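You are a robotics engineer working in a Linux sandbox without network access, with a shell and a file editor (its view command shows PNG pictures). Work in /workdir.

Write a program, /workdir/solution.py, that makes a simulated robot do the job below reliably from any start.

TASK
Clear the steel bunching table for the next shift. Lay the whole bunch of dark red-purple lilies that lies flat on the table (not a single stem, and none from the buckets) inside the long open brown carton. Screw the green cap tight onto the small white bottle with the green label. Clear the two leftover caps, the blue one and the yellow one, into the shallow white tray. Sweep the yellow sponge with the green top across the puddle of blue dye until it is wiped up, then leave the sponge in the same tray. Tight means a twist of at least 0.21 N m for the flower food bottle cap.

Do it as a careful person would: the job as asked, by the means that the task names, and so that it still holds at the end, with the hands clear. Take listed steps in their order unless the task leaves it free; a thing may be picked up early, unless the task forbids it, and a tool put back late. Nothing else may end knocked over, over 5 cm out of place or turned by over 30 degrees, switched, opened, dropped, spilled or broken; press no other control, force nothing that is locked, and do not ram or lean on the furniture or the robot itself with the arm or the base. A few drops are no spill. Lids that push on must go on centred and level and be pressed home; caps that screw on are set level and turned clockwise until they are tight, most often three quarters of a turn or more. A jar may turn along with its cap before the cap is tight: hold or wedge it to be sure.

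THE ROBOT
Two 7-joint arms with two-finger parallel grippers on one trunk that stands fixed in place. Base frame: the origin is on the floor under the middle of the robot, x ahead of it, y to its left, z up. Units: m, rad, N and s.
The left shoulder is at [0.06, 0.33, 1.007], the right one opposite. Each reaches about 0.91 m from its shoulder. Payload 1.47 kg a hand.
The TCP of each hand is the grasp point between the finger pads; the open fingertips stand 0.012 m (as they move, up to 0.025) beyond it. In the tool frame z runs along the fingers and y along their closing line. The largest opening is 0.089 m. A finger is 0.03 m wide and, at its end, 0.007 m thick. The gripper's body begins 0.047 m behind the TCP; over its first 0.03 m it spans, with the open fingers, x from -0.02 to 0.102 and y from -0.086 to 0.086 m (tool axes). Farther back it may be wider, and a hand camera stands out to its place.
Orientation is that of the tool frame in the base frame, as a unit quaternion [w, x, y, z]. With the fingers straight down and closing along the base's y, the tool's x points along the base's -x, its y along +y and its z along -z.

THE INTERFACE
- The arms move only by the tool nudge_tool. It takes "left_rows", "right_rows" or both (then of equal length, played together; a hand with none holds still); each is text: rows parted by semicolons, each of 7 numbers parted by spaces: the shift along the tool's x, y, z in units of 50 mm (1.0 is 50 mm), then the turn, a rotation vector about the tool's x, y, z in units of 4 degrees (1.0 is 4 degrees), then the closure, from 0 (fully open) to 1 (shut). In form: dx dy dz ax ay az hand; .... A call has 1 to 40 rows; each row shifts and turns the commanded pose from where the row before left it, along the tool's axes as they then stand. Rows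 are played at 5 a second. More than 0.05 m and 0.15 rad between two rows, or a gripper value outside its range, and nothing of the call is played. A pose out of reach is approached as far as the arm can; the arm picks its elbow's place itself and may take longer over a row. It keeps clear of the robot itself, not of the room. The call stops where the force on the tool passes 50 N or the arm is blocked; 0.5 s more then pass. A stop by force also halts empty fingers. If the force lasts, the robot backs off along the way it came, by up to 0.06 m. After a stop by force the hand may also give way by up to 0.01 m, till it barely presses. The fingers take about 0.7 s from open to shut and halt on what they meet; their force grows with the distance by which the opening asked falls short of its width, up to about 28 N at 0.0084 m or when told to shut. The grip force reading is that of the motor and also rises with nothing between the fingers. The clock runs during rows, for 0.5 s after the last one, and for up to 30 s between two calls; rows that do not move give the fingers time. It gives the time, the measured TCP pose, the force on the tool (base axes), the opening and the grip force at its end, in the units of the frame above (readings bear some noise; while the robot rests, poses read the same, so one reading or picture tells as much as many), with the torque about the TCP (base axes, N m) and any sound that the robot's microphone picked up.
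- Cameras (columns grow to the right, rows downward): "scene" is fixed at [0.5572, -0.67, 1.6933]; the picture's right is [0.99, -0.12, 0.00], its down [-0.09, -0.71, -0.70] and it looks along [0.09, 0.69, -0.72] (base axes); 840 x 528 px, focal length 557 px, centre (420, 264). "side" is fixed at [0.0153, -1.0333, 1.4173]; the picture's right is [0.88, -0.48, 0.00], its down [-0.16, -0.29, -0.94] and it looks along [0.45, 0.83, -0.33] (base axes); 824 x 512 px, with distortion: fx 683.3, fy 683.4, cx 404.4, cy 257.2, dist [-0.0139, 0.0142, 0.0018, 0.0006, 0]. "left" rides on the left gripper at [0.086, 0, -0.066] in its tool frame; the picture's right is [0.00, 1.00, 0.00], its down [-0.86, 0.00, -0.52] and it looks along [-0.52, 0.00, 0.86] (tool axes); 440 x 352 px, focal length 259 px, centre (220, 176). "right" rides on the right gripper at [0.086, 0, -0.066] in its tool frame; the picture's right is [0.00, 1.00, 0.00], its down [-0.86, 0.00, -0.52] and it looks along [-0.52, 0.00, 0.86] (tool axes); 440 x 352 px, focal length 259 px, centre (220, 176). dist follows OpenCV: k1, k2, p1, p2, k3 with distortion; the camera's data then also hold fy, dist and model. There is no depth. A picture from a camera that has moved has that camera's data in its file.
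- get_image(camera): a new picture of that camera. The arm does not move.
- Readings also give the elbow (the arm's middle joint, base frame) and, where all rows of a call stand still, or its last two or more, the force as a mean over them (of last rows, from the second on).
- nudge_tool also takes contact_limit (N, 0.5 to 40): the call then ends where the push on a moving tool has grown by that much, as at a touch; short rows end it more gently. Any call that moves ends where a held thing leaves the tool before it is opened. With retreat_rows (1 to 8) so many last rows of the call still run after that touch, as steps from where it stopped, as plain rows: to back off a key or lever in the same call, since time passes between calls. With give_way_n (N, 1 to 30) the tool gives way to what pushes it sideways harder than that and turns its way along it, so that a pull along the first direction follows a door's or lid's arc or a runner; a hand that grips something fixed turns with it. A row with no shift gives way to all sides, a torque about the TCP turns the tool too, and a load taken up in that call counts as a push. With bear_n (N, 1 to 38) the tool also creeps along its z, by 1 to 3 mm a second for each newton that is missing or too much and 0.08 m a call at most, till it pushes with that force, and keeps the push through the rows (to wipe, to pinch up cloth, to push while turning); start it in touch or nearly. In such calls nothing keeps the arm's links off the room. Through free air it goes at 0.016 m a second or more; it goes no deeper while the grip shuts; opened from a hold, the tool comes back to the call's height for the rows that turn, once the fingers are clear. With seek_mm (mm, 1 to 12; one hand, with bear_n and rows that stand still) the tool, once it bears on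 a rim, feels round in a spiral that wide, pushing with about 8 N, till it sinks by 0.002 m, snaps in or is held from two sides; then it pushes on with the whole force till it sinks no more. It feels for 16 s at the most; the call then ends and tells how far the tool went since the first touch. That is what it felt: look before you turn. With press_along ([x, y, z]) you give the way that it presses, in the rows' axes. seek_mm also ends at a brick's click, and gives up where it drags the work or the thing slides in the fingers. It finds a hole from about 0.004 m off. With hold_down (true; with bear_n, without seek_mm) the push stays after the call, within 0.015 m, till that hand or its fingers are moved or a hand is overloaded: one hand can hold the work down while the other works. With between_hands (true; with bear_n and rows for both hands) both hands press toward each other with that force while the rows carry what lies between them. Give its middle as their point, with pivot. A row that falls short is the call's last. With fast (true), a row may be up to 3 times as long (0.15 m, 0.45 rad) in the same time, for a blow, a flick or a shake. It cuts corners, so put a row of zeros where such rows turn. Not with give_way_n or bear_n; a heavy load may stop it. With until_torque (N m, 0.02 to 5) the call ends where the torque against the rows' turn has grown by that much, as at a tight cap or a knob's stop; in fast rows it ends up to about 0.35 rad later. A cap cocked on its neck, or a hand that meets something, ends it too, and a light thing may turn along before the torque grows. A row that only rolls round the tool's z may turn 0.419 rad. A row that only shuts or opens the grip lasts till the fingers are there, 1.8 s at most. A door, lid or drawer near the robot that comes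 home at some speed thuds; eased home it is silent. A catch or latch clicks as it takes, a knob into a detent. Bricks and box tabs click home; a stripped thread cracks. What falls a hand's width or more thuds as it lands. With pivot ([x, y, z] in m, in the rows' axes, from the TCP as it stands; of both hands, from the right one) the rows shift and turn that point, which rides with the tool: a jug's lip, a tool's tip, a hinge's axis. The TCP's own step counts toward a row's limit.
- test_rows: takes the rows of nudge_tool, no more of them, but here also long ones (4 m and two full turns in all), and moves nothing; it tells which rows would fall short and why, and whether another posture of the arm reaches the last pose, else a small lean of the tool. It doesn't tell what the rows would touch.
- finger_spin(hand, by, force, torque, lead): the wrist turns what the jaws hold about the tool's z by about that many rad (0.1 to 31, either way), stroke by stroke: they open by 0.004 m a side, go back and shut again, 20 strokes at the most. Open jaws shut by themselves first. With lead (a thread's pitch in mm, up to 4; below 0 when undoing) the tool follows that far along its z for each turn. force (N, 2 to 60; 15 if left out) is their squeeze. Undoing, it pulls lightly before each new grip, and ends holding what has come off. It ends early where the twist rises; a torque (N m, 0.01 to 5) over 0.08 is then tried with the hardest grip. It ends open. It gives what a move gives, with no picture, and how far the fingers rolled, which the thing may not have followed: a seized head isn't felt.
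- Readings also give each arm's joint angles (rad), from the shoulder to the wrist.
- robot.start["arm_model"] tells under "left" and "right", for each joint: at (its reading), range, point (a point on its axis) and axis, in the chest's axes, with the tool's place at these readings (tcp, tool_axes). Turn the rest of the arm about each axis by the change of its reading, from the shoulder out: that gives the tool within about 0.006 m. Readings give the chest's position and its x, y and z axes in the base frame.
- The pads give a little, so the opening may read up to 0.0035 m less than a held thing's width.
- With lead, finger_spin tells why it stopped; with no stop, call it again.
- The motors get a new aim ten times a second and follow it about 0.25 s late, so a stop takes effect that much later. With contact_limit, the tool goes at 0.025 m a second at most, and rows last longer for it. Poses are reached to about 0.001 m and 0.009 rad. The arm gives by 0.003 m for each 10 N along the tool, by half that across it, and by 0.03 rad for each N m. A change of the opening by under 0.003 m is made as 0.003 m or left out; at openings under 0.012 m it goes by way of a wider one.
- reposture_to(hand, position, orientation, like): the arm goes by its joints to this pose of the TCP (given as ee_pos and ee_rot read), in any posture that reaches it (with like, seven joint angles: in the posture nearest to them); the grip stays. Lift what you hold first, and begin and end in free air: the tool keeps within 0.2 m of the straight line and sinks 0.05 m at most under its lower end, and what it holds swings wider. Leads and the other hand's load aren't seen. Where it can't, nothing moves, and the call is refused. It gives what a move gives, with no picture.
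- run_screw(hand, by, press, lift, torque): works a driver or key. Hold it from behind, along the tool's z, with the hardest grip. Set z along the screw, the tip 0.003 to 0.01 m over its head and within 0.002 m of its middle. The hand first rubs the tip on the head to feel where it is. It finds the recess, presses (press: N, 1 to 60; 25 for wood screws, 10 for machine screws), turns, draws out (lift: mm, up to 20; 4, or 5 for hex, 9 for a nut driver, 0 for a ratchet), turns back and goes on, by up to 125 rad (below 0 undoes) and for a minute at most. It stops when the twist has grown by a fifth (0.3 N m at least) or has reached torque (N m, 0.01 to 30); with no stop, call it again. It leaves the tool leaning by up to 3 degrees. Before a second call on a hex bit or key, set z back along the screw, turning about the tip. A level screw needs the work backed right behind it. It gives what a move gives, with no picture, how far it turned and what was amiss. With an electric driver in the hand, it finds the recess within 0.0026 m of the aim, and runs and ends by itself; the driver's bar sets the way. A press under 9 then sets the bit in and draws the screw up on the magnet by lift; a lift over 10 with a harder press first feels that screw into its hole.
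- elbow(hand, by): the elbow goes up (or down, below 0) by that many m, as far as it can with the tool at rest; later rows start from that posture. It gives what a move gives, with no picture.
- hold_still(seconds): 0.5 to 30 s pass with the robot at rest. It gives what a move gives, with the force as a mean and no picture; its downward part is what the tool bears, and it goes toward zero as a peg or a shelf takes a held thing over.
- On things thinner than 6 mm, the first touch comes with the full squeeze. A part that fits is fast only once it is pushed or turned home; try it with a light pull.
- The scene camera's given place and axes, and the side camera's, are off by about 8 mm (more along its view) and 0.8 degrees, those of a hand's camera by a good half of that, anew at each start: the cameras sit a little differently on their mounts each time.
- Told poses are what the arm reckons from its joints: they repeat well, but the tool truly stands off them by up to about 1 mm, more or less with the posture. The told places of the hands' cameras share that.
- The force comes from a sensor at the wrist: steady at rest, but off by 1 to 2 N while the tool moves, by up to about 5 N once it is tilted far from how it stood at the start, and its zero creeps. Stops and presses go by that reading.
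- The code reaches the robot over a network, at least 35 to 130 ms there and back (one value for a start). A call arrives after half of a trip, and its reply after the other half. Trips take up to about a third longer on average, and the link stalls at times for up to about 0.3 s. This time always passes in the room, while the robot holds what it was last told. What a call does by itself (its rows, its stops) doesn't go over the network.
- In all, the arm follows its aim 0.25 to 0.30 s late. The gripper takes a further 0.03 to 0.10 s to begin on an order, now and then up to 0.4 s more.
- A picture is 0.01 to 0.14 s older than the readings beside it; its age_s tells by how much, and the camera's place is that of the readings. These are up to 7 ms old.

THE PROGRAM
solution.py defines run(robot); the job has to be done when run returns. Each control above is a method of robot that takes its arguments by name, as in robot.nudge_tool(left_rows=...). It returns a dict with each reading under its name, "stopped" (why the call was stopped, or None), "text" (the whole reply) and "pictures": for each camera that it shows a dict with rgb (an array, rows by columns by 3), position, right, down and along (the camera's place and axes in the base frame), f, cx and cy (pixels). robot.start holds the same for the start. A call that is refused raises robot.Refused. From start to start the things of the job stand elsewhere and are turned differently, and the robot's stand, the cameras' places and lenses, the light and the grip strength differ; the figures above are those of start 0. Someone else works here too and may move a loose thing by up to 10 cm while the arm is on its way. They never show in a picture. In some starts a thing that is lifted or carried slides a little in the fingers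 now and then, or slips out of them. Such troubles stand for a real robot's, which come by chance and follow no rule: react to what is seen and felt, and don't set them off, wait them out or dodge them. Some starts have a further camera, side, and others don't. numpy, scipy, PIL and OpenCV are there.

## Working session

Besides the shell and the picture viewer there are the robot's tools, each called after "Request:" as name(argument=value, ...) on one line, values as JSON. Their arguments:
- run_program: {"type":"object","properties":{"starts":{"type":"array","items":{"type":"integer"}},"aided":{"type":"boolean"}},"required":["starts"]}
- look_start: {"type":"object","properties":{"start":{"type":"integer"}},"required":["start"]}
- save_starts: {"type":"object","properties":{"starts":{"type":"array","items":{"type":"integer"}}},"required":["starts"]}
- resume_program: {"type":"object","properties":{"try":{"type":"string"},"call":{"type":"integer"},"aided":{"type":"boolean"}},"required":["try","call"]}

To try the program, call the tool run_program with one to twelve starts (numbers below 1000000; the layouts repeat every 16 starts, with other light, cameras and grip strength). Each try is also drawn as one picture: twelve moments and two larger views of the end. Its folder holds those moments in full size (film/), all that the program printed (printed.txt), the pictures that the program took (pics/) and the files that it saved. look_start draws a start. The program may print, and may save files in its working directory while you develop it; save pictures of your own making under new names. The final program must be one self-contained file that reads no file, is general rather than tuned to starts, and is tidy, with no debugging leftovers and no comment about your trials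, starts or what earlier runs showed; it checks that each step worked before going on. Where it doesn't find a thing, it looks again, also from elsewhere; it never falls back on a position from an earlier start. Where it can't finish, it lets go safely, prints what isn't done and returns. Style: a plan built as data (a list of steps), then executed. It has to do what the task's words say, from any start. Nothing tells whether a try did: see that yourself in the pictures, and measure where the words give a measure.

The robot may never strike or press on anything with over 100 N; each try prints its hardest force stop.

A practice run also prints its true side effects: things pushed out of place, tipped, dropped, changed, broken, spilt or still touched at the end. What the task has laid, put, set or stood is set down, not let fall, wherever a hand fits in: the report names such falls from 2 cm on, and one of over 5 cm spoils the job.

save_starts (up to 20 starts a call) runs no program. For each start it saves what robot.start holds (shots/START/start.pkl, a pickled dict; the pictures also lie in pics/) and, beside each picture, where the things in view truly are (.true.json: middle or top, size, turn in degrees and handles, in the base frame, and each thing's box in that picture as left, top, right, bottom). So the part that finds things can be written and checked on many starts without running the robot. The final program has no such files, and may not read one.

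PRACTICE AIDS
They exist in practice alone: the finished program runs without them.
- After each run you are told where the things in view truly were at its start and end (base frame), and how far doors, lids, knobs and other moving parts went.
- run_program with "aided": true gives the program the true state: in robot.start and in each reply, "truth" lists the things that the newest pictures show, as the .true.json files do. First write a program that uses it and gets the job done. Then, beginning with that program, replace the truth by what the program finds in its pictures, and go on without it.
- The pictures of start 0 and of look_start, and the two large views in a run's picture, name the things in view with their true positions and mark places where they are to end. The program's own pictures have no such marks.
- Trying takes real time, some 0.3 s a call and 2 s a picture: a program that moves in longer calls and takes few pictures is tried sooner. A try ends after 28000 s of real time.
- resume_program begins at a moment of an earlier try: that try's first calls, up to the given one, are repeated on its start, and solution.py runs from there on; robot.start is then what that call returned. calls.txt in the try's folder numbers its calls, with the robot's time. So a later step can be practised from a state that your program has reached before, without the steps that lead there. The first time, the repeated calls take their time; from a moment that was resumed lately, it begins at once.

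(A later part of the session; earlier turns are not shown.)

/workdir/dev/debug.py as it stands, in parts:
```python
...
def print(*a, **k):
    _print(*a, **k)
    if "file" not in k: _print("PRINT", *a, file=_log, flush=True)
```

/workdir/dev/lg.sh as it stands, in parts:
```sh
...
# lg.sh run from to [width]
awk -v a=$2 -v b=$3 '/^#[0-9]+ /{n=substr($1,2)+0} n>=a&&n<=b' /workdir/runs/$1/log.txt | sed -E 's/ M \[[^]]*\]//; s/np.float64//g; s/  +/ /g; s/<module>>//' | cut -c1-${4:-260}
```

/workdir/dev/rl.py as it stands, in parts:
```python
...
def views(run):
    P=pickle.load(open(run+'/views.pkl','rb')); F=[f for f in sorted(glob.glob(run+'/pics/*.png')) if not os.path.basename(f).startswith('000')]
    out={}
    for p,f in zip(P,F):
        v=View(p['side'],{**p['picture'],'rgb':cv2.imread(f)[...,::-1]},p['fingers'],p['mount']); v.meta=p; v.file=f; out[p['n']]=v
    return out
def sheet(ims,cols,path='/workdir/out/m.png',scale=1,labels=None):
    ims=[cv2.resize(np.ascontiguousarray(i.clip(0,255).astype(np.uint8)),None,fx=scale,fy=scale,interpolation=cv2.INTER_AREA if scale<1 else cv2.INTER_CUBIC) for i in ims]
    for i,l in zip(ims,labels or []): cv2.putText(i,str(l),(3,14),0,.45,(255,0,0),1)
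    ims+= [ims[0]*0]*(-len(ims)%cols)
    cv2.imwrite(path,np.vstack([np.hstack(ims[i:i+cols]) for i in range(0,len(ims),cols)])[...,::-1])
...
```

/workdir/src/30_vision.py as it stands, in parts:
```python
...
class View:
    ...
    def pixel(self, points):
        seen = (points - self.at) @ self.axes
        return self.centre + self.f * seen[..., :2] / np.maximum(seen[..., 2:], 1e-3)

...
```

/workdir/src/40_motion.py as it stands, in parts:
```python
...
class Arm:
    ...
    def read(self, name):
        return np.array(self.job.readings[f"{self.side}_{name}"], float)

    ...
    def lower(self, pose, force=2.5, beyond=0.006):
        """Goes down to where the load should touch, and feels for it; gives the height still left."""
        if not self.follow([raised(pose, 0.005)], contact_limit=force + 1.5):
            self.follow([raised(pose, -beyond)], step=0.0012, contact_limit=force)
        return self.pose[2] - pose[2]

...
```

Request:
run_program(starts=[2000,1010,1023,1015,77777,123459,400006,654328,999993,3004,88893,250014])

```text
start 2000: the program ran to its end; ended at 508 s after 335 calls; force stops 0; side effects: none; picture: runs/016_start2000/film.png
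truly, at the start (base frame, m): alstroemeria bunch middle [0.549, 0.473, 0.9], turned -88.0 degrees; open bouquet carton middle [0.85, 0.0, 0.922], turned -90.0 degrees; flower food bottle middle [0.634, -0.089, 0.944], turned -45.0 degrees; blue dye bottle cap middle [0.67, 0.24, 0.868], turned -90.0 degrees; ornament tray middle [0.58, -0.26, 0.877], turned 0.0 degrees; buffer bottle cap middle [0.67, 0.14, 0.868], turned -90.0 degrees; sponge middle [0.517, -0.089, 0.876]
truly, at the end (base frame, m): alstroemeria bunch middle [0.859, 0.042, 0.904], turned -104.0 degrees; open bouquet carton middle [0.85, 0.0, 0.922], turned -90.0 degrees; flower food bottle middle [0.635, -0.089, 0.944], turned -41.0 degrees; blue dye bottle cap middle [0.526, -0.232, 0.872], turned -167.0 degrees; ornament tray middle [0.58, -0.26, 0.877], turned 0.0 degrees; buffer bottle cap middle [0.526, -0.286, 0.872], turned -166.0 degrees; sponge middle [0.606, -0.258, 0.88]; daisy bunch middle [0.72, -0.449, 1.137], turned 135.0 degrees; chrysanthemum bunch middle [0.721, 0.442, 1.137], turned -135.0 degrees; chrysanthemum bunch middle [0.721, 0.601, 1.137], turned 135.0 degrees
All done.

start 1010: the program ran to its end; ended at 555 s after 361 calls; force stops 0; side effects: none; picture: runs/016_start1010/film.png
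truly, at the start (base frame, m): alstroemeria bunch middle [0.599, 0.423, 0.9], turned -88.0 degrees; open bouquet carton middle [0.9, -0.05, 0.922], turned -90.0 degrees; flower food bottle middle [0.67, -0.124, 0.944], turned 18.0 degrees; blue dye bottle cap middle [0.72, 0.19, 0.868], turned -90.0 degrees; ornament tray middle [0.63, -0.31, 0.877], turned 0.0 degrees; buffer bottle cap middle [0.72, 0.09, 0.868], turned -90.0 degrees; sponge middle [0.544, -0.081, 0.876]
truly, at the end (base frame, m): alstroemeria bunch middle [0.892, 0.008, 0.904], turned -99.0 degrees; open bouquet carton middle [0.901, -0.044, 0.922], turned -90.0 degrees; flower food bottle middle [0.67, -0.125, 0.944], turned 19.0 degrees; blue dye bottle cap middle [0.682, -0.336, 0.872], turned 171.0 degrees; ornament tray middle [0.63, -0.31, 0.877], turned 0.0 degrees; buffer bottle cap middle [0.683, -0.283, 0.872], turned 147.0 degrees; sponge middle [0.589, -0.308, 0.88]; daisy bunch middle [0.77, -0.499, 1.137], turned 135.0 degrees; chrysanthemum bunch middle [0.771, 0.392, 1.137], turned -135.0 degrees; chrysanthemum bunch middle [0.771, 0.551, 1.137], turned 135.0 degrees; daisy bunch middle [0.77, -0.659, 1.137], turned -135.0 degrees
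All done.

start 1023: the program ran to its end; ended at 539 s after 343 calls; force stops 0; side effects: none; picture: runs/016_start1023/film.png
truly, at the start (base frame, m): alstroemeria bunch middle [0.599, 0.423, 0.9], turned -88.0 degrees; open bouquet carton middle [0.9, -0.05, 0.922], turned -90.0 degrees; flower food bottle middle [0.687, -0.168, 0.944], turned 75.0 degrees; blue dye bottle cap middle [0.72, 0.19, 0.868], turned -90.0 degrees; ornament tray middle [0.63, -0.31, 0.877], turned 0.0 degrees; buffer bottle cap middle [0.72, 0.09, 0.868], turned -90.0 degrees; sponge middle [0.539, -0.17, 0.876]
truly, at the end (base frame, m): alstroemeria bunch middle [0.903, 0.006, 0.904], turned -102.0 degrees; open bouquet carton middle [0.902, -0.044, 0.922], turned -90.0 degrees; flower food bottle middle [0.687, -0.166, 0.944], turned 76.0 degrees; blue dye bottle cap middle [0.681, -0.286, 0.872], turned -74.0 degrees; ornament tray middle [0.63, -0.31, 0.877], turned 0.0 degrees; buffer bottle cap middle [0.68, -0.335, 0.872], turned 156.0 degrees; sponge middle [0.587, -0.309, 0.88]; daisy bunch middle [0.77, -0.499, 1.137], turned 135.0 degrees; chrysanthemum bunch middle [0.771, 0.392, 1.137], turned -135.0 degrees; chrysanthemum bunch middle [0.771, 0.551, 1.137], turned 135.0 degrees; daisy bunch middle [0.77, -0.659, 1.137], turned -135.0 degrees; flower food bottle cap middle [0.687, -0.166, 1.024], turned -23.0 degrees
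All done.

start 1015: the program ran to its end; ended at 483 s after 330 calls; force stops 0; side effects: none; picture: runs/016_start1015/film.png
truly, at the start (base frame, m): alstroemeria bunch middle [0.549, 0.473, 0.9], turned -88.0 degrees; open bouquet carton middle [0.85, 0.0, 0.922], turned -90.0 degrees; flower food bottle middle [0.626, -0.059, 0.944], turned -6.0 degrees; blue dye bottle cap middle [0.67, 0.24, 0.868], turned -90.0 degrees; ornament tray middle [0.566, -0.241, 0.877], turned -1.0 degrees; buffer bottle cap middle [0.67, 0.14, 0.868], turned -90.0 degrees; sponge middle [0.51, -0.067, 0.876]
truly, at the end (base frame, m): alstroemeria bunch middle [0.859, 0.041, 0.904], turned -104.0 degrees; open bouquet carton middle [0.85, 0.0, 0.922], turned -90.0 degrees; flower food bottle middle [0.624, -0.059, 0.944], turned -10.0 degrees; blue dye bottle cap middle [0.615, -0.268, 0.872], turned -109.0 degrees; ornament tray middle [0.566, -0.241, 0.877], turned -1.0 degrees; buffer bottle cap middle [0.621, -0.212, 0.872], turned -71.0 degrees; sponge middle [0.537, -0.24, 0.88]; daisy bunch middle [0.72, -0.449, 1.137], turned 135.0 degrees; chrysanthemum bunch middle [0.721, 0.442, 1.137], turned -135.0 degrees; chrysanthemum bunch middle [0.721, 0.601, 1.137], turned 135.0 degrees; daisy bunch middle [0.72, -0.609, 1.137], turned -135.0 degrees
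All done.

start 77777: the program ran to its end; ended at 451 s after 310 calls; force stops 0; side effects: none; picture: runs/016_start77777/film.png
truly, at the start (base frame, m): alstroemeria bunch middle [0.549, 0.423, 0.9], turned -88.0 degrees; open bouquet carton middle [0.85, -0.05, 0.922], turned -90.0 degrees; flower food bottle middle [0.672, -0.165, 0.944], turned 165.0 degrees; blue dye bottle cap middle [0.67, 0.19, 0.868], turned -90.0 degrees; ornament tray middle [0.58, -0.31, 0.877], turned 0.0 degrees; buffer bottle cap middle [0.67, 0.09, 0.868], turned -90.0 degrees; sponge middle [0.528, -0.156, 0.876]
truly, at the end (base frame, m): alstroemeria bunch middle [0.847, -0.007, 0.904], turned -101.0 degrees; open bouquet carton middle [0.85, -0.05, 0.922], turned -90.0 degrees; flower food bottle middle [0.671, -0.165, 0.944], turned 165.0 degrees; blue dye bottle cap middle [0.63, -0.338, 0.872], turned 168.0 degrees; ornament tray middle [0.58, -0.31, 0.877], turned 0.0 degrees; buffer bottle cap middle [0.631, -0.284, 0.872], turned -75.0 degrees; sponge middle [0.538, -0.309, 0.88]; daisy bunch middle [0.72, -0.499, 1.137], turned 135.0 degrees; chrysanthemum bunch middle [0.72, 0.392, 1.137], turned -135.0 degrees; chrysanthemum bunch middle [0.72, 0.551, 1.137], turned 135.0 degrees; daisy bunch middle [0.72, -0.658, 1.137], turned -135.0 degrees; flower food bottle cap middle [0.671, -0.165, 1.024], turned -23.0 degrees
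All done.

start 123459: the program ran to its end; ended at 464 s after 310 calls; force stops 0; side effects: none; picture: runs/016_start123459/film.png
truly, at the start (base frame, m): alstroemeria bunch middle [0.549, 0.423, 0.9], turned -88.0 degrees; open bouquet carton middle [0.85, -0.05, 0.922], turned -90.0 degrees; flower food bottle middle [0.68, -0.156, 0.944], turned 15.0 degrees; blue dye bottle cap middle [0.67, 0.19, 0.868], turned -90.0 degrees; ornament tray middle [0.58, -0.31, 0.877], turned 0.0 degrees; buffer bottle cap middle [0.67, 0.09, 0.868], turned -90.0 degrees; sponge middle [0.546, -0.165, 0.876]; flower food bottle cap middle [0.66, -0.01, 0.868], turned -90.0 degrees; chrysanthemum bunch middle [0.72, 0.392, 1.137], turned -135.0 degrees
truly, at the end (base frame, m): alstroemeria bunch middle [0.849, -0.005, 0.906], turned -101.0 degrees; open bouquet carton middle [0.85, -0.05, 0.922], turned -90.0 degrees; flower food bottle middle [0.678, -0.157, 0.944], turned 17.0 degrees; blue dye bottle cap middle [0.628, -0.281, 0.872], turned -66.0 degrees; ornament tray middle [0.58, -0.31, 0.877], turned 0.0 degrees; buffer bottle cap middle [0.631, -0.337, 0.872], turned 157.0 degrees; sponge middle [0.537, -0.309, 0.88]; daisy bunch middle [0.72, -0.499, 1.137], turned 135.0 degrees; chrysanthemum bunch middle [0.72, 0.392, 1.137], turned -135.0 degrees; chrysanthemum bunch middle [0.72, 0.551, 1.137], turned 135.0 degrees; daisy bunch middle [0.72, -0.658, 1.137], turned -135.0 degrees; flower food bottle cap middle [0.678, -0.157, 1.024], turned -23.0 degrees
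All done.

start 400006: the program ran to its end; ended at 3888 s after 2818 calls; force stops 0; side effects: none; picture: runs/016_start400006/film.png
truly, at the start (base frame, m): alstroemeria bunch middle [0.549, 0.423, 0.9], turned -88.0 degrees; open bouquet carton middle [0.85, -0.05, 0.922], turned -90.0 degrees; flower food bottle middle [0.609, -0.099, 0.944], turned 83.0 degrees; blue dye bottle cap middle [0.67, 0.19, 0.868], turned -90.0 degrees; ornament tray middle [0.589, -0.252, 0.877], turned 1.0 degrees; buffer bottle cap middle [0.67, 0.09, 0.868], turned -90.0 degrees; sponge middle [0.52, -0.11, 0.876]
truly, at the end (base frame, m): alstroemeria bunch middle [0.848, -0.006, 0.904], turned -101.0 degrees; open bouquet carton middle [0.85, -0.05, 0.922], turned -90.0 degrees; flower food bottle middle [0.609, -0.101, 0.944], turned 78.0 degrees; blue dye bottle cap middle [0.575, 0.069, 0.868], turned -151.0 degrees; ornament tray middle [0.589, -0.252, 0.877], turned 1.0 degrees; buffer bottle cap middle [0.641, -0.225, 0.872], turned -76.0 degrees; sponge middle [0.559, -0.252, 0.88]; daisy bunch middle [0.72, -0.499, 1.137], turned 135.0 degrees; chrysanthemum bunch middle [0.721, 0.392, 1.137], turned -135.0 degrees; chrysanthemum bunch middle [0.721, 0.551, 1.137], turned 135.0 degrees; daisy bunch middle [0.72, -0.659, 1.137], turned -135.0 degrees; flower food bottle cap middle [0.609, -0.101, 1.024], turned 23.0 degrees
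To set the green cap on the bottle: the cap does not sink over the bottle's neck
To set the green cap on the bottle: not done yet
To put the blue cap in the tray: the blue cap slipped out
To put the blue cap in the tray: not done yet
To put the blue cap in the tray: the fingers did not get the blue cap
To put the blue cap in the tray: not done yet
To put the blue cap in the tray: the fingers did not get the blue cap
To put the blue cap in the tray: not done yet
To put the blue cap in the tray: the fingers did not get the blue cap
To put the blue cap in the tray: not done yet
To wipe up the dye: not done yet
To wipe up the dye: the dye is out of reach
To wipe up the dye: not done yet
To wipe up the dye: the dye is out of reach
To wipe up the dye: not done yet
To wipe up the dye: the dye is out of reach
To wipe up the dye: not done yet
Not done: put the blue cap in the tray; wipe up the dye

start 654328: the program ran to its end; ended at 470 s after 323 calls; force stops 0; side effects: none; picture: runs/016_start654328/film.png
truly, at the start (base frame, m): alstroemeria bunch middle [0.549, 0.423, 0.9], turned -88.0 degrees; open bouquet carton middle [0.85, -0.05, 0.922], turned -90.0 degrees; flower food bottle middle [0.679, -0.132, 0.944], turned -87.0 degrees; blue dye bottle cap middle [0.67, 0.19, 0.868], turned -90.0 degrees; ornament tray middle [0.58, -0.31, 0.877], turned 0.0 degrees; buffer bottle cap middle [0.67, 0.09, 0.868], turned -90.0 degrees; sponge middle [0.507, -0.136, 0.876]; flower food bottle cap middle [0.66, -0.01, 0.868], turned -90.0 degrees; chrysanthemum bunch middle [0.721, 0.392, 1.137], turned -135.0 degrees
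truly, at the end (base frame, m): alstroemeria bunch middle [0.848, -0.005, 0.904], turned -101.0 degrees; open bouquet carton middle [0.85, -0.05, 0.922], turned -90.0 degrees; flower food bottle middle [0.678, -0.133, 0.944], turned -91.0 degrees; blue dye bottle cap middle [0.632, -0.282, 0.872], turned -76.0 degrees; ornament tray middle [0.58, -0.31, 0.877], turned 0.0 degrees; buffer bottle cap middle [0.632, -0.336, 0.872], turned 158.0 degrees; sponge middle [0.549, -0.309, 0.88]; daisy bunch middle [0.72, -0.499, 1.137], turned 135.0 degrees; chrysanthemum bunch middle [0.721, 0.392, 1.137], turned -135.0 degrees; chrysanthemum bunch middle [0.721, 0.551, 1.137], turned 135.0 degrees; daisy bunch middle [0.72, -0.659, 1.137], turned -135.0 degrees
All done.

start 999993: the program ran to its end; ended at 481 s after 326 calls; force stops 0; side effects: none; picture: runs/016_start999993/film.png
truly, at the start (base frame, m): alstroemeria bunch middle [0.549, 0.423, 0.9], turned -88.0 degrees; open bouquet carton middle [0.85, -0.05, 0.922], turned -90.0 degrees; flower food bottle middle [0.64, -0.093, 0.944], turned -84.0 degrees; blue dye bottle cap middle [0.67, 0.19, 0.868], turned -90.0 degrees; ornament tray middle [0.58, -0.31, 0.877], turned 0.0 degrees; buffer bottle cap middle [0.67, 0.09, 0.868], turned -90.0 degrees; sponge middle [0.527, -0.132, 0.876]
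truly, at the end (base frame, m): alstroemeria bunch middle [0.85, -0.005, 0.906], turned -101.0 degrees; open bouquet carton middle [0.85, -0.05, 0.922], turned -90.0 degrees; flower food bottle middle [0.64, -0.09, 0.944], turned -88.0 degrees; blue dye bottle cap middle [0.629, -0.337, 0.872], turned 169.0 degrees; ornament tray middle [0.58, -0.31, 0.877], turned 0.0 degrees; buffer bottle cap middle [0.631, -0.282, 0.872], turned -74.0 degrees; sponge middle [0.535, -0.31, 0.88]; daisy bunch middle [0.72, -0.499, 1.137], turned 135.0 degrees; chrysanthemum bunch middle [0.721, 0.392, 1.137], turned -135.0 degrees; chrysanthemum bunch middle [0.721, 0.551, 1.137], turned 135.0 degrees; daisy bunch middle [0.72, -0.659, 1.137], turned -135.0 degrees
All done.

start 3004: the program ran to its end; ended at 498 s after 349 calls; force stops 0; side effects: none; picture: runs/016_start3004/film.png
truly, at the start (base frame, m): alstroemeria bunch middle [0.549, 0.423, 0.9], turned -88.0 degrees; open bouquet carton middle [0.85, -0.05, 0.922], turned -90.0 degrees; flower food bottle middle [0.607, -0.097, 0.944], turned -88.0 degrees; blue dye bottle cap middle [0.67, 0.19, 0.868], turned -90.0 degrees; ornament tray middle [0.598, -0.271, 0.877], turned -90.0 degrees; buffer bottle cap middle [0.67, 0.09, 0.868], turned -90.0 degrees; sponge middle [0.516, -0.083, 0.876]
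truly, at the end (base frame, m): alstroemeria bunch middle [0.849, -0.008, 0.906], turned -101.0 degrees; open bouquet carton middle [0.85, -0.05, 0.922], turned -90.0 degrees; flower food bottle middle [0.607, -0.096, 0.944], turned -87.0 degrees; blue dye bottle cap middle [0.623, -0.321, 0.872], turned -160.0 degrees; ornament tray middle [0.598, -0.271, 0.877], turned -90.0 degrees; buffer bottle cap middle [0.57, -0.322, 0.872], turned -147.0 degrees; sponge middle [0.596, -0.239, 0.88]; daisy bunch middle [0.72, -0.499, 1.137], turned 135.0 degrees; chrysanthemum bunch middle [0.72, 0.392, 1.137], turned -135.0 degrees; chrysanthemum bunch middle [0.72, 0.551, 1.137], turned 135.0 degrees; daisy bunch middle [0.72, -0.658, 1.137], turned -135.0 degrees
All done.

start 88893: the program ran to its end; ended at 467 s after 337 calls; force stops 0; side effects: none; picture: runs/016_start88893/film.png
truly, at the start (base frame, m): alstroemeria bunch middle [0.549, 0.473, 0.9], turned -88.0 degrees; open bouquet carton middle [0.85, 0.0, 0.922], turned -90.0 degrees; flower food bottle middle [0.634, -0.067, 0.944], turned 40.0 degrees; blue dye bottle cap middle [0.67, 0.24, 0.868], turned -90.0 degrees; ornament tray middle [0.611, -0.225, 0.877], turned -1.0 degrees; buffer bottle cap middle [0.67, 0.14, 0.868], turned -90.0 degrees; sponge middle [0.491, -0.055, 0.876]
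truly, at the end (base frame, m): alstroemeria bunch middle [0.853, 0.035, 0.904], turned -95.0 degrees; open bouquet carton middle [0.85, 0.0, 0.922], turned -90.0 degrees; flower food bottle middle [0.635, -0.068, 0.944], turned 40.0 degrees; blue dye bottle cap middle [0.559, -0.193, 0.872], turned 108.0 degrees; ornament tray middle [0.611, -0.225, 0.877], turned -1.0 degrees; buffer bottle cap middle [0.558, -0.25, 0.872], turned -132.0 degrees; sponge middle [0.638, -0.222, 0.88]; daisy bunch middle [0.72, -0.449, 1.137], turned 135.0 degrees; chrysanthemum bunch middle [0.721, 0.442, 1.137], turned -135.0 degrees; chrysanthemum bunch middle [0.721, 0.601, 1.137], turned 135.0 degrees; daisy bunch middle [0.72, -0.609, 1.137], turned -135.0 degrees
All done.

start 250014: the program ran to its end; ended at 520 s after 353 calls; force stops 0; side effects: none; picture: runs/016_start250014/film.png
truly, at the start (base frame, m): alstroemeria bunch middle [0.549, 0.423, 0.9], turned -88.0 degrees; open bouquet carton middle [0.85, -0.05, 0.922], turned -90.0 degrees; flower food bottle middle [0.617, -0.089, 0.944], turned 111.0 degrees; blue dye bottle cap middle [0.67, 0.19, 0.868], turned -90.0 degrees; ornament tray middle [0.551, -0.275, 0.877], turned 3.0 degrees; buffer bottle cap middle [0.67, 0.09, 0.868], turned -90.0 degrees; sponge middle [0.498, -0.1, 0.876]
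truly, at the end (base frame, m): alstroemeria bunch middle [0.846, -0.008, 0.904], turned -101.0 degrees; open bouquet carton middle [0.85, -0.05, 0.922], turned -90.0 degrees; flower food bottle middle [0.614, -0.09, 0.944], turned 108.0 degrees; blue dye bottle cap middle [0.604, -0.302, 0.872], turned 172.0 degrees; ornament tray middle [0.551, -0.275, 0.877], turned 3.0 degrees; buffer bottle cap middle [0.6, -0.245, 0.872], turned -60.0 degrees; sponge middle [0.522, -0.277, 0.88]; daisy bunch middle [0.72, -0.499, 1.137], turned 135.0 degrees; chrysanthemum bunch middle [0.721, 0.392, 1.137], turned -135.0 degrees; chrysanthemum bunch middle [0.721, 0.551, 1.137], turned 135.0 degrees; daisy bunch middle [0.72, -0.659, 1.137], turned -135.0 degrees
All done.
```

```bash
cd /workdir && cp -r src bak/src_016; python3 dev/mv.py 016 | grep -v "{}"; for r in runs/016*; do echo $r $(grep -c "feel_for_seat>lower.*limit': 2" $r/log.txt) $(grep -h "stems_offset" $r/log.txt | sed 's/np.float64//g' | grep -oE "\-?0\.[0-9]{1,3}" | tr '\n' ' ') $(grep -ho "'fingers rolled': [0-9.]*" $r/log.txt) $(grep -h "calibrate" $r/log.txt | sed 's/np.float64//g; s/array//g' | cut -c18-200); done; f=runs/016_start400006/log.txt; n=$(grep -n "blue cap slipped" $f | head -1 | cut -d: -f1); sed -n "$((n-2)),$((n+42))p" $f | grep -A1 "LOOK\|PRINT\|left the tool" | grep "LOOK\|saw\|PRINT\|left the" | cut -c1-200
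```

```text
016_start400006 {'blue cap': 13, 'yellow cap': 11}
runs/016_start1010 1 0.007 0.001 0.0 'fingers rolled': 4.608 ({'left': ([-0.003 , -0.0014, -0.0024, -0.0039, -0.0014, 0.0033]), 'right': ([-0.0008, 0.0046, 0.0027, 0.0017, -0.004 , 0.003 ])}, (0.8585939154085795), (0.1583124125730464)) 0.1
runs/016_start1015 1 0.004 0.0 0.0 'fingers rolled': 4.608 ({'left': ([ 0.0018, -0.0019, -0.0032, 0.0016, -0.0074, -0.0116]), 'right': ([-0.0012, 0.0032, 0.0002, -0.0002, -0.0027, -0.0065])}, (0.8573073394981815), (0.2863664263746699)) 0.2
runs/016_start1023 1 0.003 0.001 0.0 'fingers rolled': 4.573 ({'left': ([-0.0026, 0.0005, 0.0073, 0.0033, 0.0067, 0.0004]), 'right': ([ 0.0006, -0.0007, 0.0033, 0.0016, 0.001 , 0.0001])}, (0.858350218188822), (0.10684145110857912)) 0.1
runs/016_start123459 1 0.004 0.001 0.0 'fingers rolled': 4.608 ({'left': ([-0.0023, -0.0023, -0.0052, -0.001 , -0.0054, 0.0059]), 'right': ([-0.0012, 0.0006, 0.0019, 0.001 , -0.0057, 0.0126])}, (0.8585349847706675), (0.14934254372268185)) 0.
runs/016_start2000 2 0.008 0.001 0.0 'fingers rolled': 4.573 ({'left': ([-0.0017, 0.0005, 0.0002, 0.0022, -0.0038, 0.0033]), 'right': ([-0.0021, 0.0001, 0.0064, -0.0005, 0.0038, 0.0075])}, (0.8603853890481435), (0.1941905883627726)) 0.1
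runs/016_start250014 5 0.004 0.001 0.0 'fingers rolled': 4.573 ({'left': ([-0.0028, -0.0026, 0.0065, -0.0006, -0.002 , -0.0047]), 'right': ([-0.0011, -0.0039, 0.0066, -0.0027, -0.0075, -0.0077])}, (0.8601257715924334), (0.24721666938883402)) 0.
runs/016_start3004 5 0.005 0.0 0.0 'fingers rolled': 4.59 ({'left': ([ 0.0037, 0.0012, 0.0067, -0.0019, -0.0114, 0.0057]), 'right': ([-0.0064, 0.0045, -0.0078, -0.0001, 0.001 , -0.0003])}, (0.8586106730646508), (0.2210985362025042)) 0.1
runs/016_start400006 20 0.004 0.0 0.0 'fingers rolled': 4.608 ({'left': ([ 0.0072, -0.0011, 0.0095, -0.0101, 0.0022, 0. ]), 'right': ([-0.0011, -0.001 , 0.003 , 0.0034, -0.0021, 0.0012])}, (0.8584833770415459), (0.1400078377392049)) 0.1
runs/016_start654328 1 0.006 0.0 0.0 'fingers rolled': 4.573 ({'left': ([-0.0024, -0.0054, -0.0042, 0.0037, -0.0002, 0.0032]), 'right': ([-0.0034, -0.0024, -0.0026, -0.0005, -0.0036, -0.0085])}, (0.8586637240328913), (0.12275020479171417)) 0.
runs/016_start77777 1 0.001 0.0 0.0 'fingers rolled': 4.608 ({'left': ([ 0.0009, -0.0051, 0.0039, -0.0001, -0.0093, 0.0076]), 'right': ([ 0.0016, 0.0017, -0.0068, 0.0003, 0.0056, 0.0078])}, (0.8587618871930165), (0.3753122225766816)) 0.2
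runs/016_start88893 1 0.004 0.0 0.0 'fingers rolled': 4.608 ({'left': ([ 0.0005, 0.0037, -0.0045, 0.0011, -0.0008, -0.0009]), 'right': ([-0.0025, -0.0008, 0.0019, -0.0014, -0.0031, 0.0048])}, (0.8582938874775365), (0.12440283122367646)) 0.
runs/016_start999993 1 0.014 0.0 0.0 'fingers rolled': 4.451 ({'left': ([ 0.0003, 0.0001, -0.0079, 0.0009, 0.0009, 0.0002]), 'right': ([ 0.004 , -0.003 , -0.0109, 0.0059, -0.0035, 0.0075])}, (0.8614452859097137), (0.18624216425602924)) 0.
#316 t434.7 put_in_tray>bring_over_tray>go>move right n11  p [ 0.517 -0.     0.949  0.516  0.283  0.335] sl0.234 F [0.1, 0.2, -0.3] M [-0.08, 0.01, 0.01] w 0.0328 0.1 q [0.4, 0.1, 0.2, 2.2, 0.2, 0.5, 
PRINT To put the blue cap in the tray: the blue cap slipped out
#324 LOOK right
    saw | tray [ 0.586 -0.252] 2 | bottle [ 0.6085 -0.1023] 0 | yellow cap [0.6705 0.091 ] 0
#331 LOOK left
    saw | tray [ 0.586 -0.252] 0 | bottle [ 0.6085 -0.1008] 0 | sponge [ 0.5204 -0.109 ] 90 | yellow cap [0.6703 0.0901] 0
#341 LOOK right
    saw | tray [ 0.589 -0.252] 0 | bottle [ 0.6082 -0.1008] 0 | blue cap [0.5742 0.0685] 0 | yellow cap [0.6709 0.0898] 0
PRINT To put the blue cap in the tray: not done yet
#352 LOOK left
    saw | tray [ 0.586 -0.252] 2 | bottle [ 0.6083 -0.1003] 0 | sponge [ 0.5199 -0.1082] 90 | yellow cap [0.6698 0.0903] 0
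#362 LOOK right
    saw | tray [ 0.589 -0.252] 0 | bottle [ 0.6084 -0.1005] 0 | green cap [ 0.5313 -0.148 ] 0 | blue cap [0.5749 0.0692] 0 | yellow cap [0.6708 0.09  ] 0
#366 LOOK right
    saw
```

```bash
cd /workdir && cat > dev/t12.py <<'E'
exec(open('/workdir/dev/rl.py').read().split("if __name__")[0])
V=views('/workdir/runs/016_start400006'); ims=[]; ns=[324,331,341,366]
for n in ns:
    v=V[n]; u=v.pixel(np.array([.575,.069,.876])); h=50 if n!=366 else 100
    ims.append(cv2.resize(cv2.getRectSubPix(v.rgb,(2*h,2*h),tuple(map(float,u))),(352,352),interpolation=cv2.INTER_CUBIC))
s=[n for n,v in V.items() if 'seat_cap' in v.meta['who'][-1]]; print(s)
ims+=[V[n].rgb[:,44:396] for n in s[:2]]
sheet(ims,3,labels=ns+s)
E
python3 dev/t12.py; f=runs/016_start400006/log.txt; sed -n '/===== set the green cap on the bottle$/,/on the bottle True/p' $f | grep "cap_in_hand\|saw\|limit': 2\|feel_for_seat>move left n[34]" | sed -E 's/ q \[[^]]*\]| el \[[^]]*\]| M \[[^]]*\]|seat_cap>feel_for_seat>//g' | cut -c1-150
```

```text
[126, 221]
    saw | tray [ 0.586 -0.252] 0 | bottle [ 0.6095 -0.0998] 0 | sponge [ 0.5204 -0.1097] 90 | green cap [ 0.6596 -0.0103] 0 | blue cap [0.6697 0.1906]
    saw | green cap [ 0.6595 -0.0099] 0
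    saw | bottle [ 0.609  -0.0988] 0
    cap_in_hand -> [ 0.5742 -0.0724  1.0645] 0.0s
#127 t177.1 move left n3  p [ 0.606 -0.096  1.068 -0.664  0.273 -0.213] sl0.048 F [0.3, 0.8, -0.9] w 0.0372 16.8  
#129 t180.1 lower left n14 {'contact_limit': 2} p [ 0.607 -0.096  1.056 -0.664  0.273 -0.213] sl0.054 F [0.5, 0.4, -0.1] w 0.0372 16.3 STOP touch {'st
#132 t183.7 lower left n13 {'contact_limit': 2} p [ 0.607 -0.097  1.057 -0.664  0.272 -0.215] sl0.053 F [0.4, 0.5, 0.6] w 0.0372 16.8 STOP touch {'sto
#135 t187.4 lower left n14 {'contact_limit': 2} p [ 0.608 -0.096  1.057 -0.664  0.272 -0.215] sl0.052 F [0.3, 0.4, 0.7] w 0.0372 17.1 STOP touch {'sto
#138 t190.9 lower left n14 {'contact_limit': 2} p [ 0.607 -0.094  1.057 -0.655  0.274 -0.212] sl0.054 F [0.3, 0.5, 0.7] w 0.0372 16.7 STOP touch {'sto
#141 t194.5 lower left n14 {'contact_limit': 2} p [ 0.604 -0.095  1.056 -0.662  0.275 -0.216] sl0.056 F [0.2, 0.5, 0.6] w 0.0372 16.5 STOP touch {'sto
#144 t198.0 lower left n13 {'contact_limit': 2} p [ 0.605 -0.097  1.057 -0.66   0.272 -0.212] sl0.054 F [0.0, 0.6, 0.6] w 0.0372 16.5 STOP touch {'sto
#147 t201.5 lower left n14 {'contact_limit': 2} p [ 0.606 -0.098  1.056 -0.658  0.278 -0.214] sl0.054 F [0.2, 0.6, 0.7] w 0.0372 17.2 STOP touch {'sto
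#150 t205.2 lower left n15 {'contact_limit': 2} p [ 0.609 -0.098  1.057 -0.66   0.273 -0.208] sl0.050 F [0.3, 0.4, 0.7] w 0.0372 16.1 STOP touch {'sto
#153 t208.6 lower left n14 {'contact_limit': 2} p [ 0.609 -0.095  1.057 -0.658  0.273 -0.214] sl0.052 F [0.7, 0.2, 0.4] w 0.0372 16.8 STOP touch {'sto
#156 t212.2 lower left n14 {'contact_limit': 2} p [ 0.609 -0.093  1.057 -0.666  0.272 -0.215] sl0.054 F [0.1, 0.5, 0.8] w 0.0372 16.8 STOP touch {'sto
#159 t215.8 lower left n14 {'contact_limit': 2} p [ 0.606 -0.093  1.057 -0.668  0.269 -0.217] sl0.055 F [0.1, 0.5, 0.6] w 0.0372 16.7 STOP touch {'sto
#162 t219.2 lower left n14 {'contact_limit': 2} p [ 0.604 -0.094  1.057 -0.664  0.274 -0.216] sl0.057 F [0.2, 0.3, 0.5] w 0.0372 16.8 STOP touch {'sto
#165 t222.9 lower left n14 {'contact_limit': 2} p [ 0.603 -0.096  1.057 -0.655  0.27  -0.211] sl0.055 F [0.2, 0.3, 0.6] w 0.0372 16.3 STOP touch {'sto
#168 t226.8 lower left n14 {'contact_limit': 2} p [ 0.605 -0.098  1.057 -0.663  0.269 -0.212] sl0.052 F [0.6, 0.1, 0.7] w 0.0372 16.7 STOP touch {'sto
#171 t230.4 lower left n14 {'contact_limit': 2} p [ 0.607 -0.1    1.056 -0.66   0.274 -0.213] sl0.052 F [0.3, 0.3, 0.5] w 0.0372 16.4 STOP touch {'sto
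#179 t240.1 free_hands>free_hand>lower left n10 {'contact_limit': 2.5} p [ 0.658 -0.006  0.889 -1.046  0.178 -0.3  ] sl0.099 F [0.6, 0.2, 0.6] w 0.036
    saw | tray [ 0.589 -0.252] 0 | bottle [ 0.6095 -0.0998] 0 | green cap [ 0.6593 -0.0104] 0 | blue cap [0.6699 0.1903] 0 | yellow cap [0.6702 0.0899
    saw | green cap [ 0.6594 -0.0101] 0
    saw | bottle [ 0.609 -0.099] 0
    cap_in_hand -> [ 0.5744 -0.0723  1.065 ] 0.0s
#222 t288.4 move left n3  p [ 0.606 -0.097  1.069 -0.658  0.274 -0.217] sl0.049 F [0.4, 0.3, -0.6] w 0.0368 16.6  
#224 t291.3 lower left n15 {'contact_limit': 2} p [ 0.607 -0.096  1.057 -0.66   0.274 -0.217] sl0.054 F [0.3, 0.2, -0.1] w 0.0368 16.4 STOP touch {'st
#227 t295.0 lower left n14 {'contact_limit': 2} p [ 0.608 -0.097  1.058 -0.661  0.276 -0.21 ] sl0.051 F [0.3, 0.4, 0.4] w 0.0368 17.1 STOP touch {'sto
#230 t298.5 lower left n14 {'contact_limit': 2} p [ 0.609 -0.095  1.058 -0.658  0.271 -0.22 ] sl0.052 F [0.4, 0.2, 0.1] w 0.0368 16.9 STOP touch {'sto
#233 t301.9 lower left n14 {'contact_limit': 2} p [ 0.607 -0.094  1.058 -0.66   0.277 -0.222] sl0.055 F [0.3, 0.4, 0.3] w 0.0368 17.1 STOP touch {'sto
#236 t306.8 lower left n13 {'contact_limit': 2} p [ 0.606 -0.095  1.048 -0.66   0.277 -0.222] sl0.060 F [0.4, -0.1, -0.1] w 0.0368 16.7 STOP touch {'s
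    saw | bottle [ 0.6083 -0.0995] 0
```

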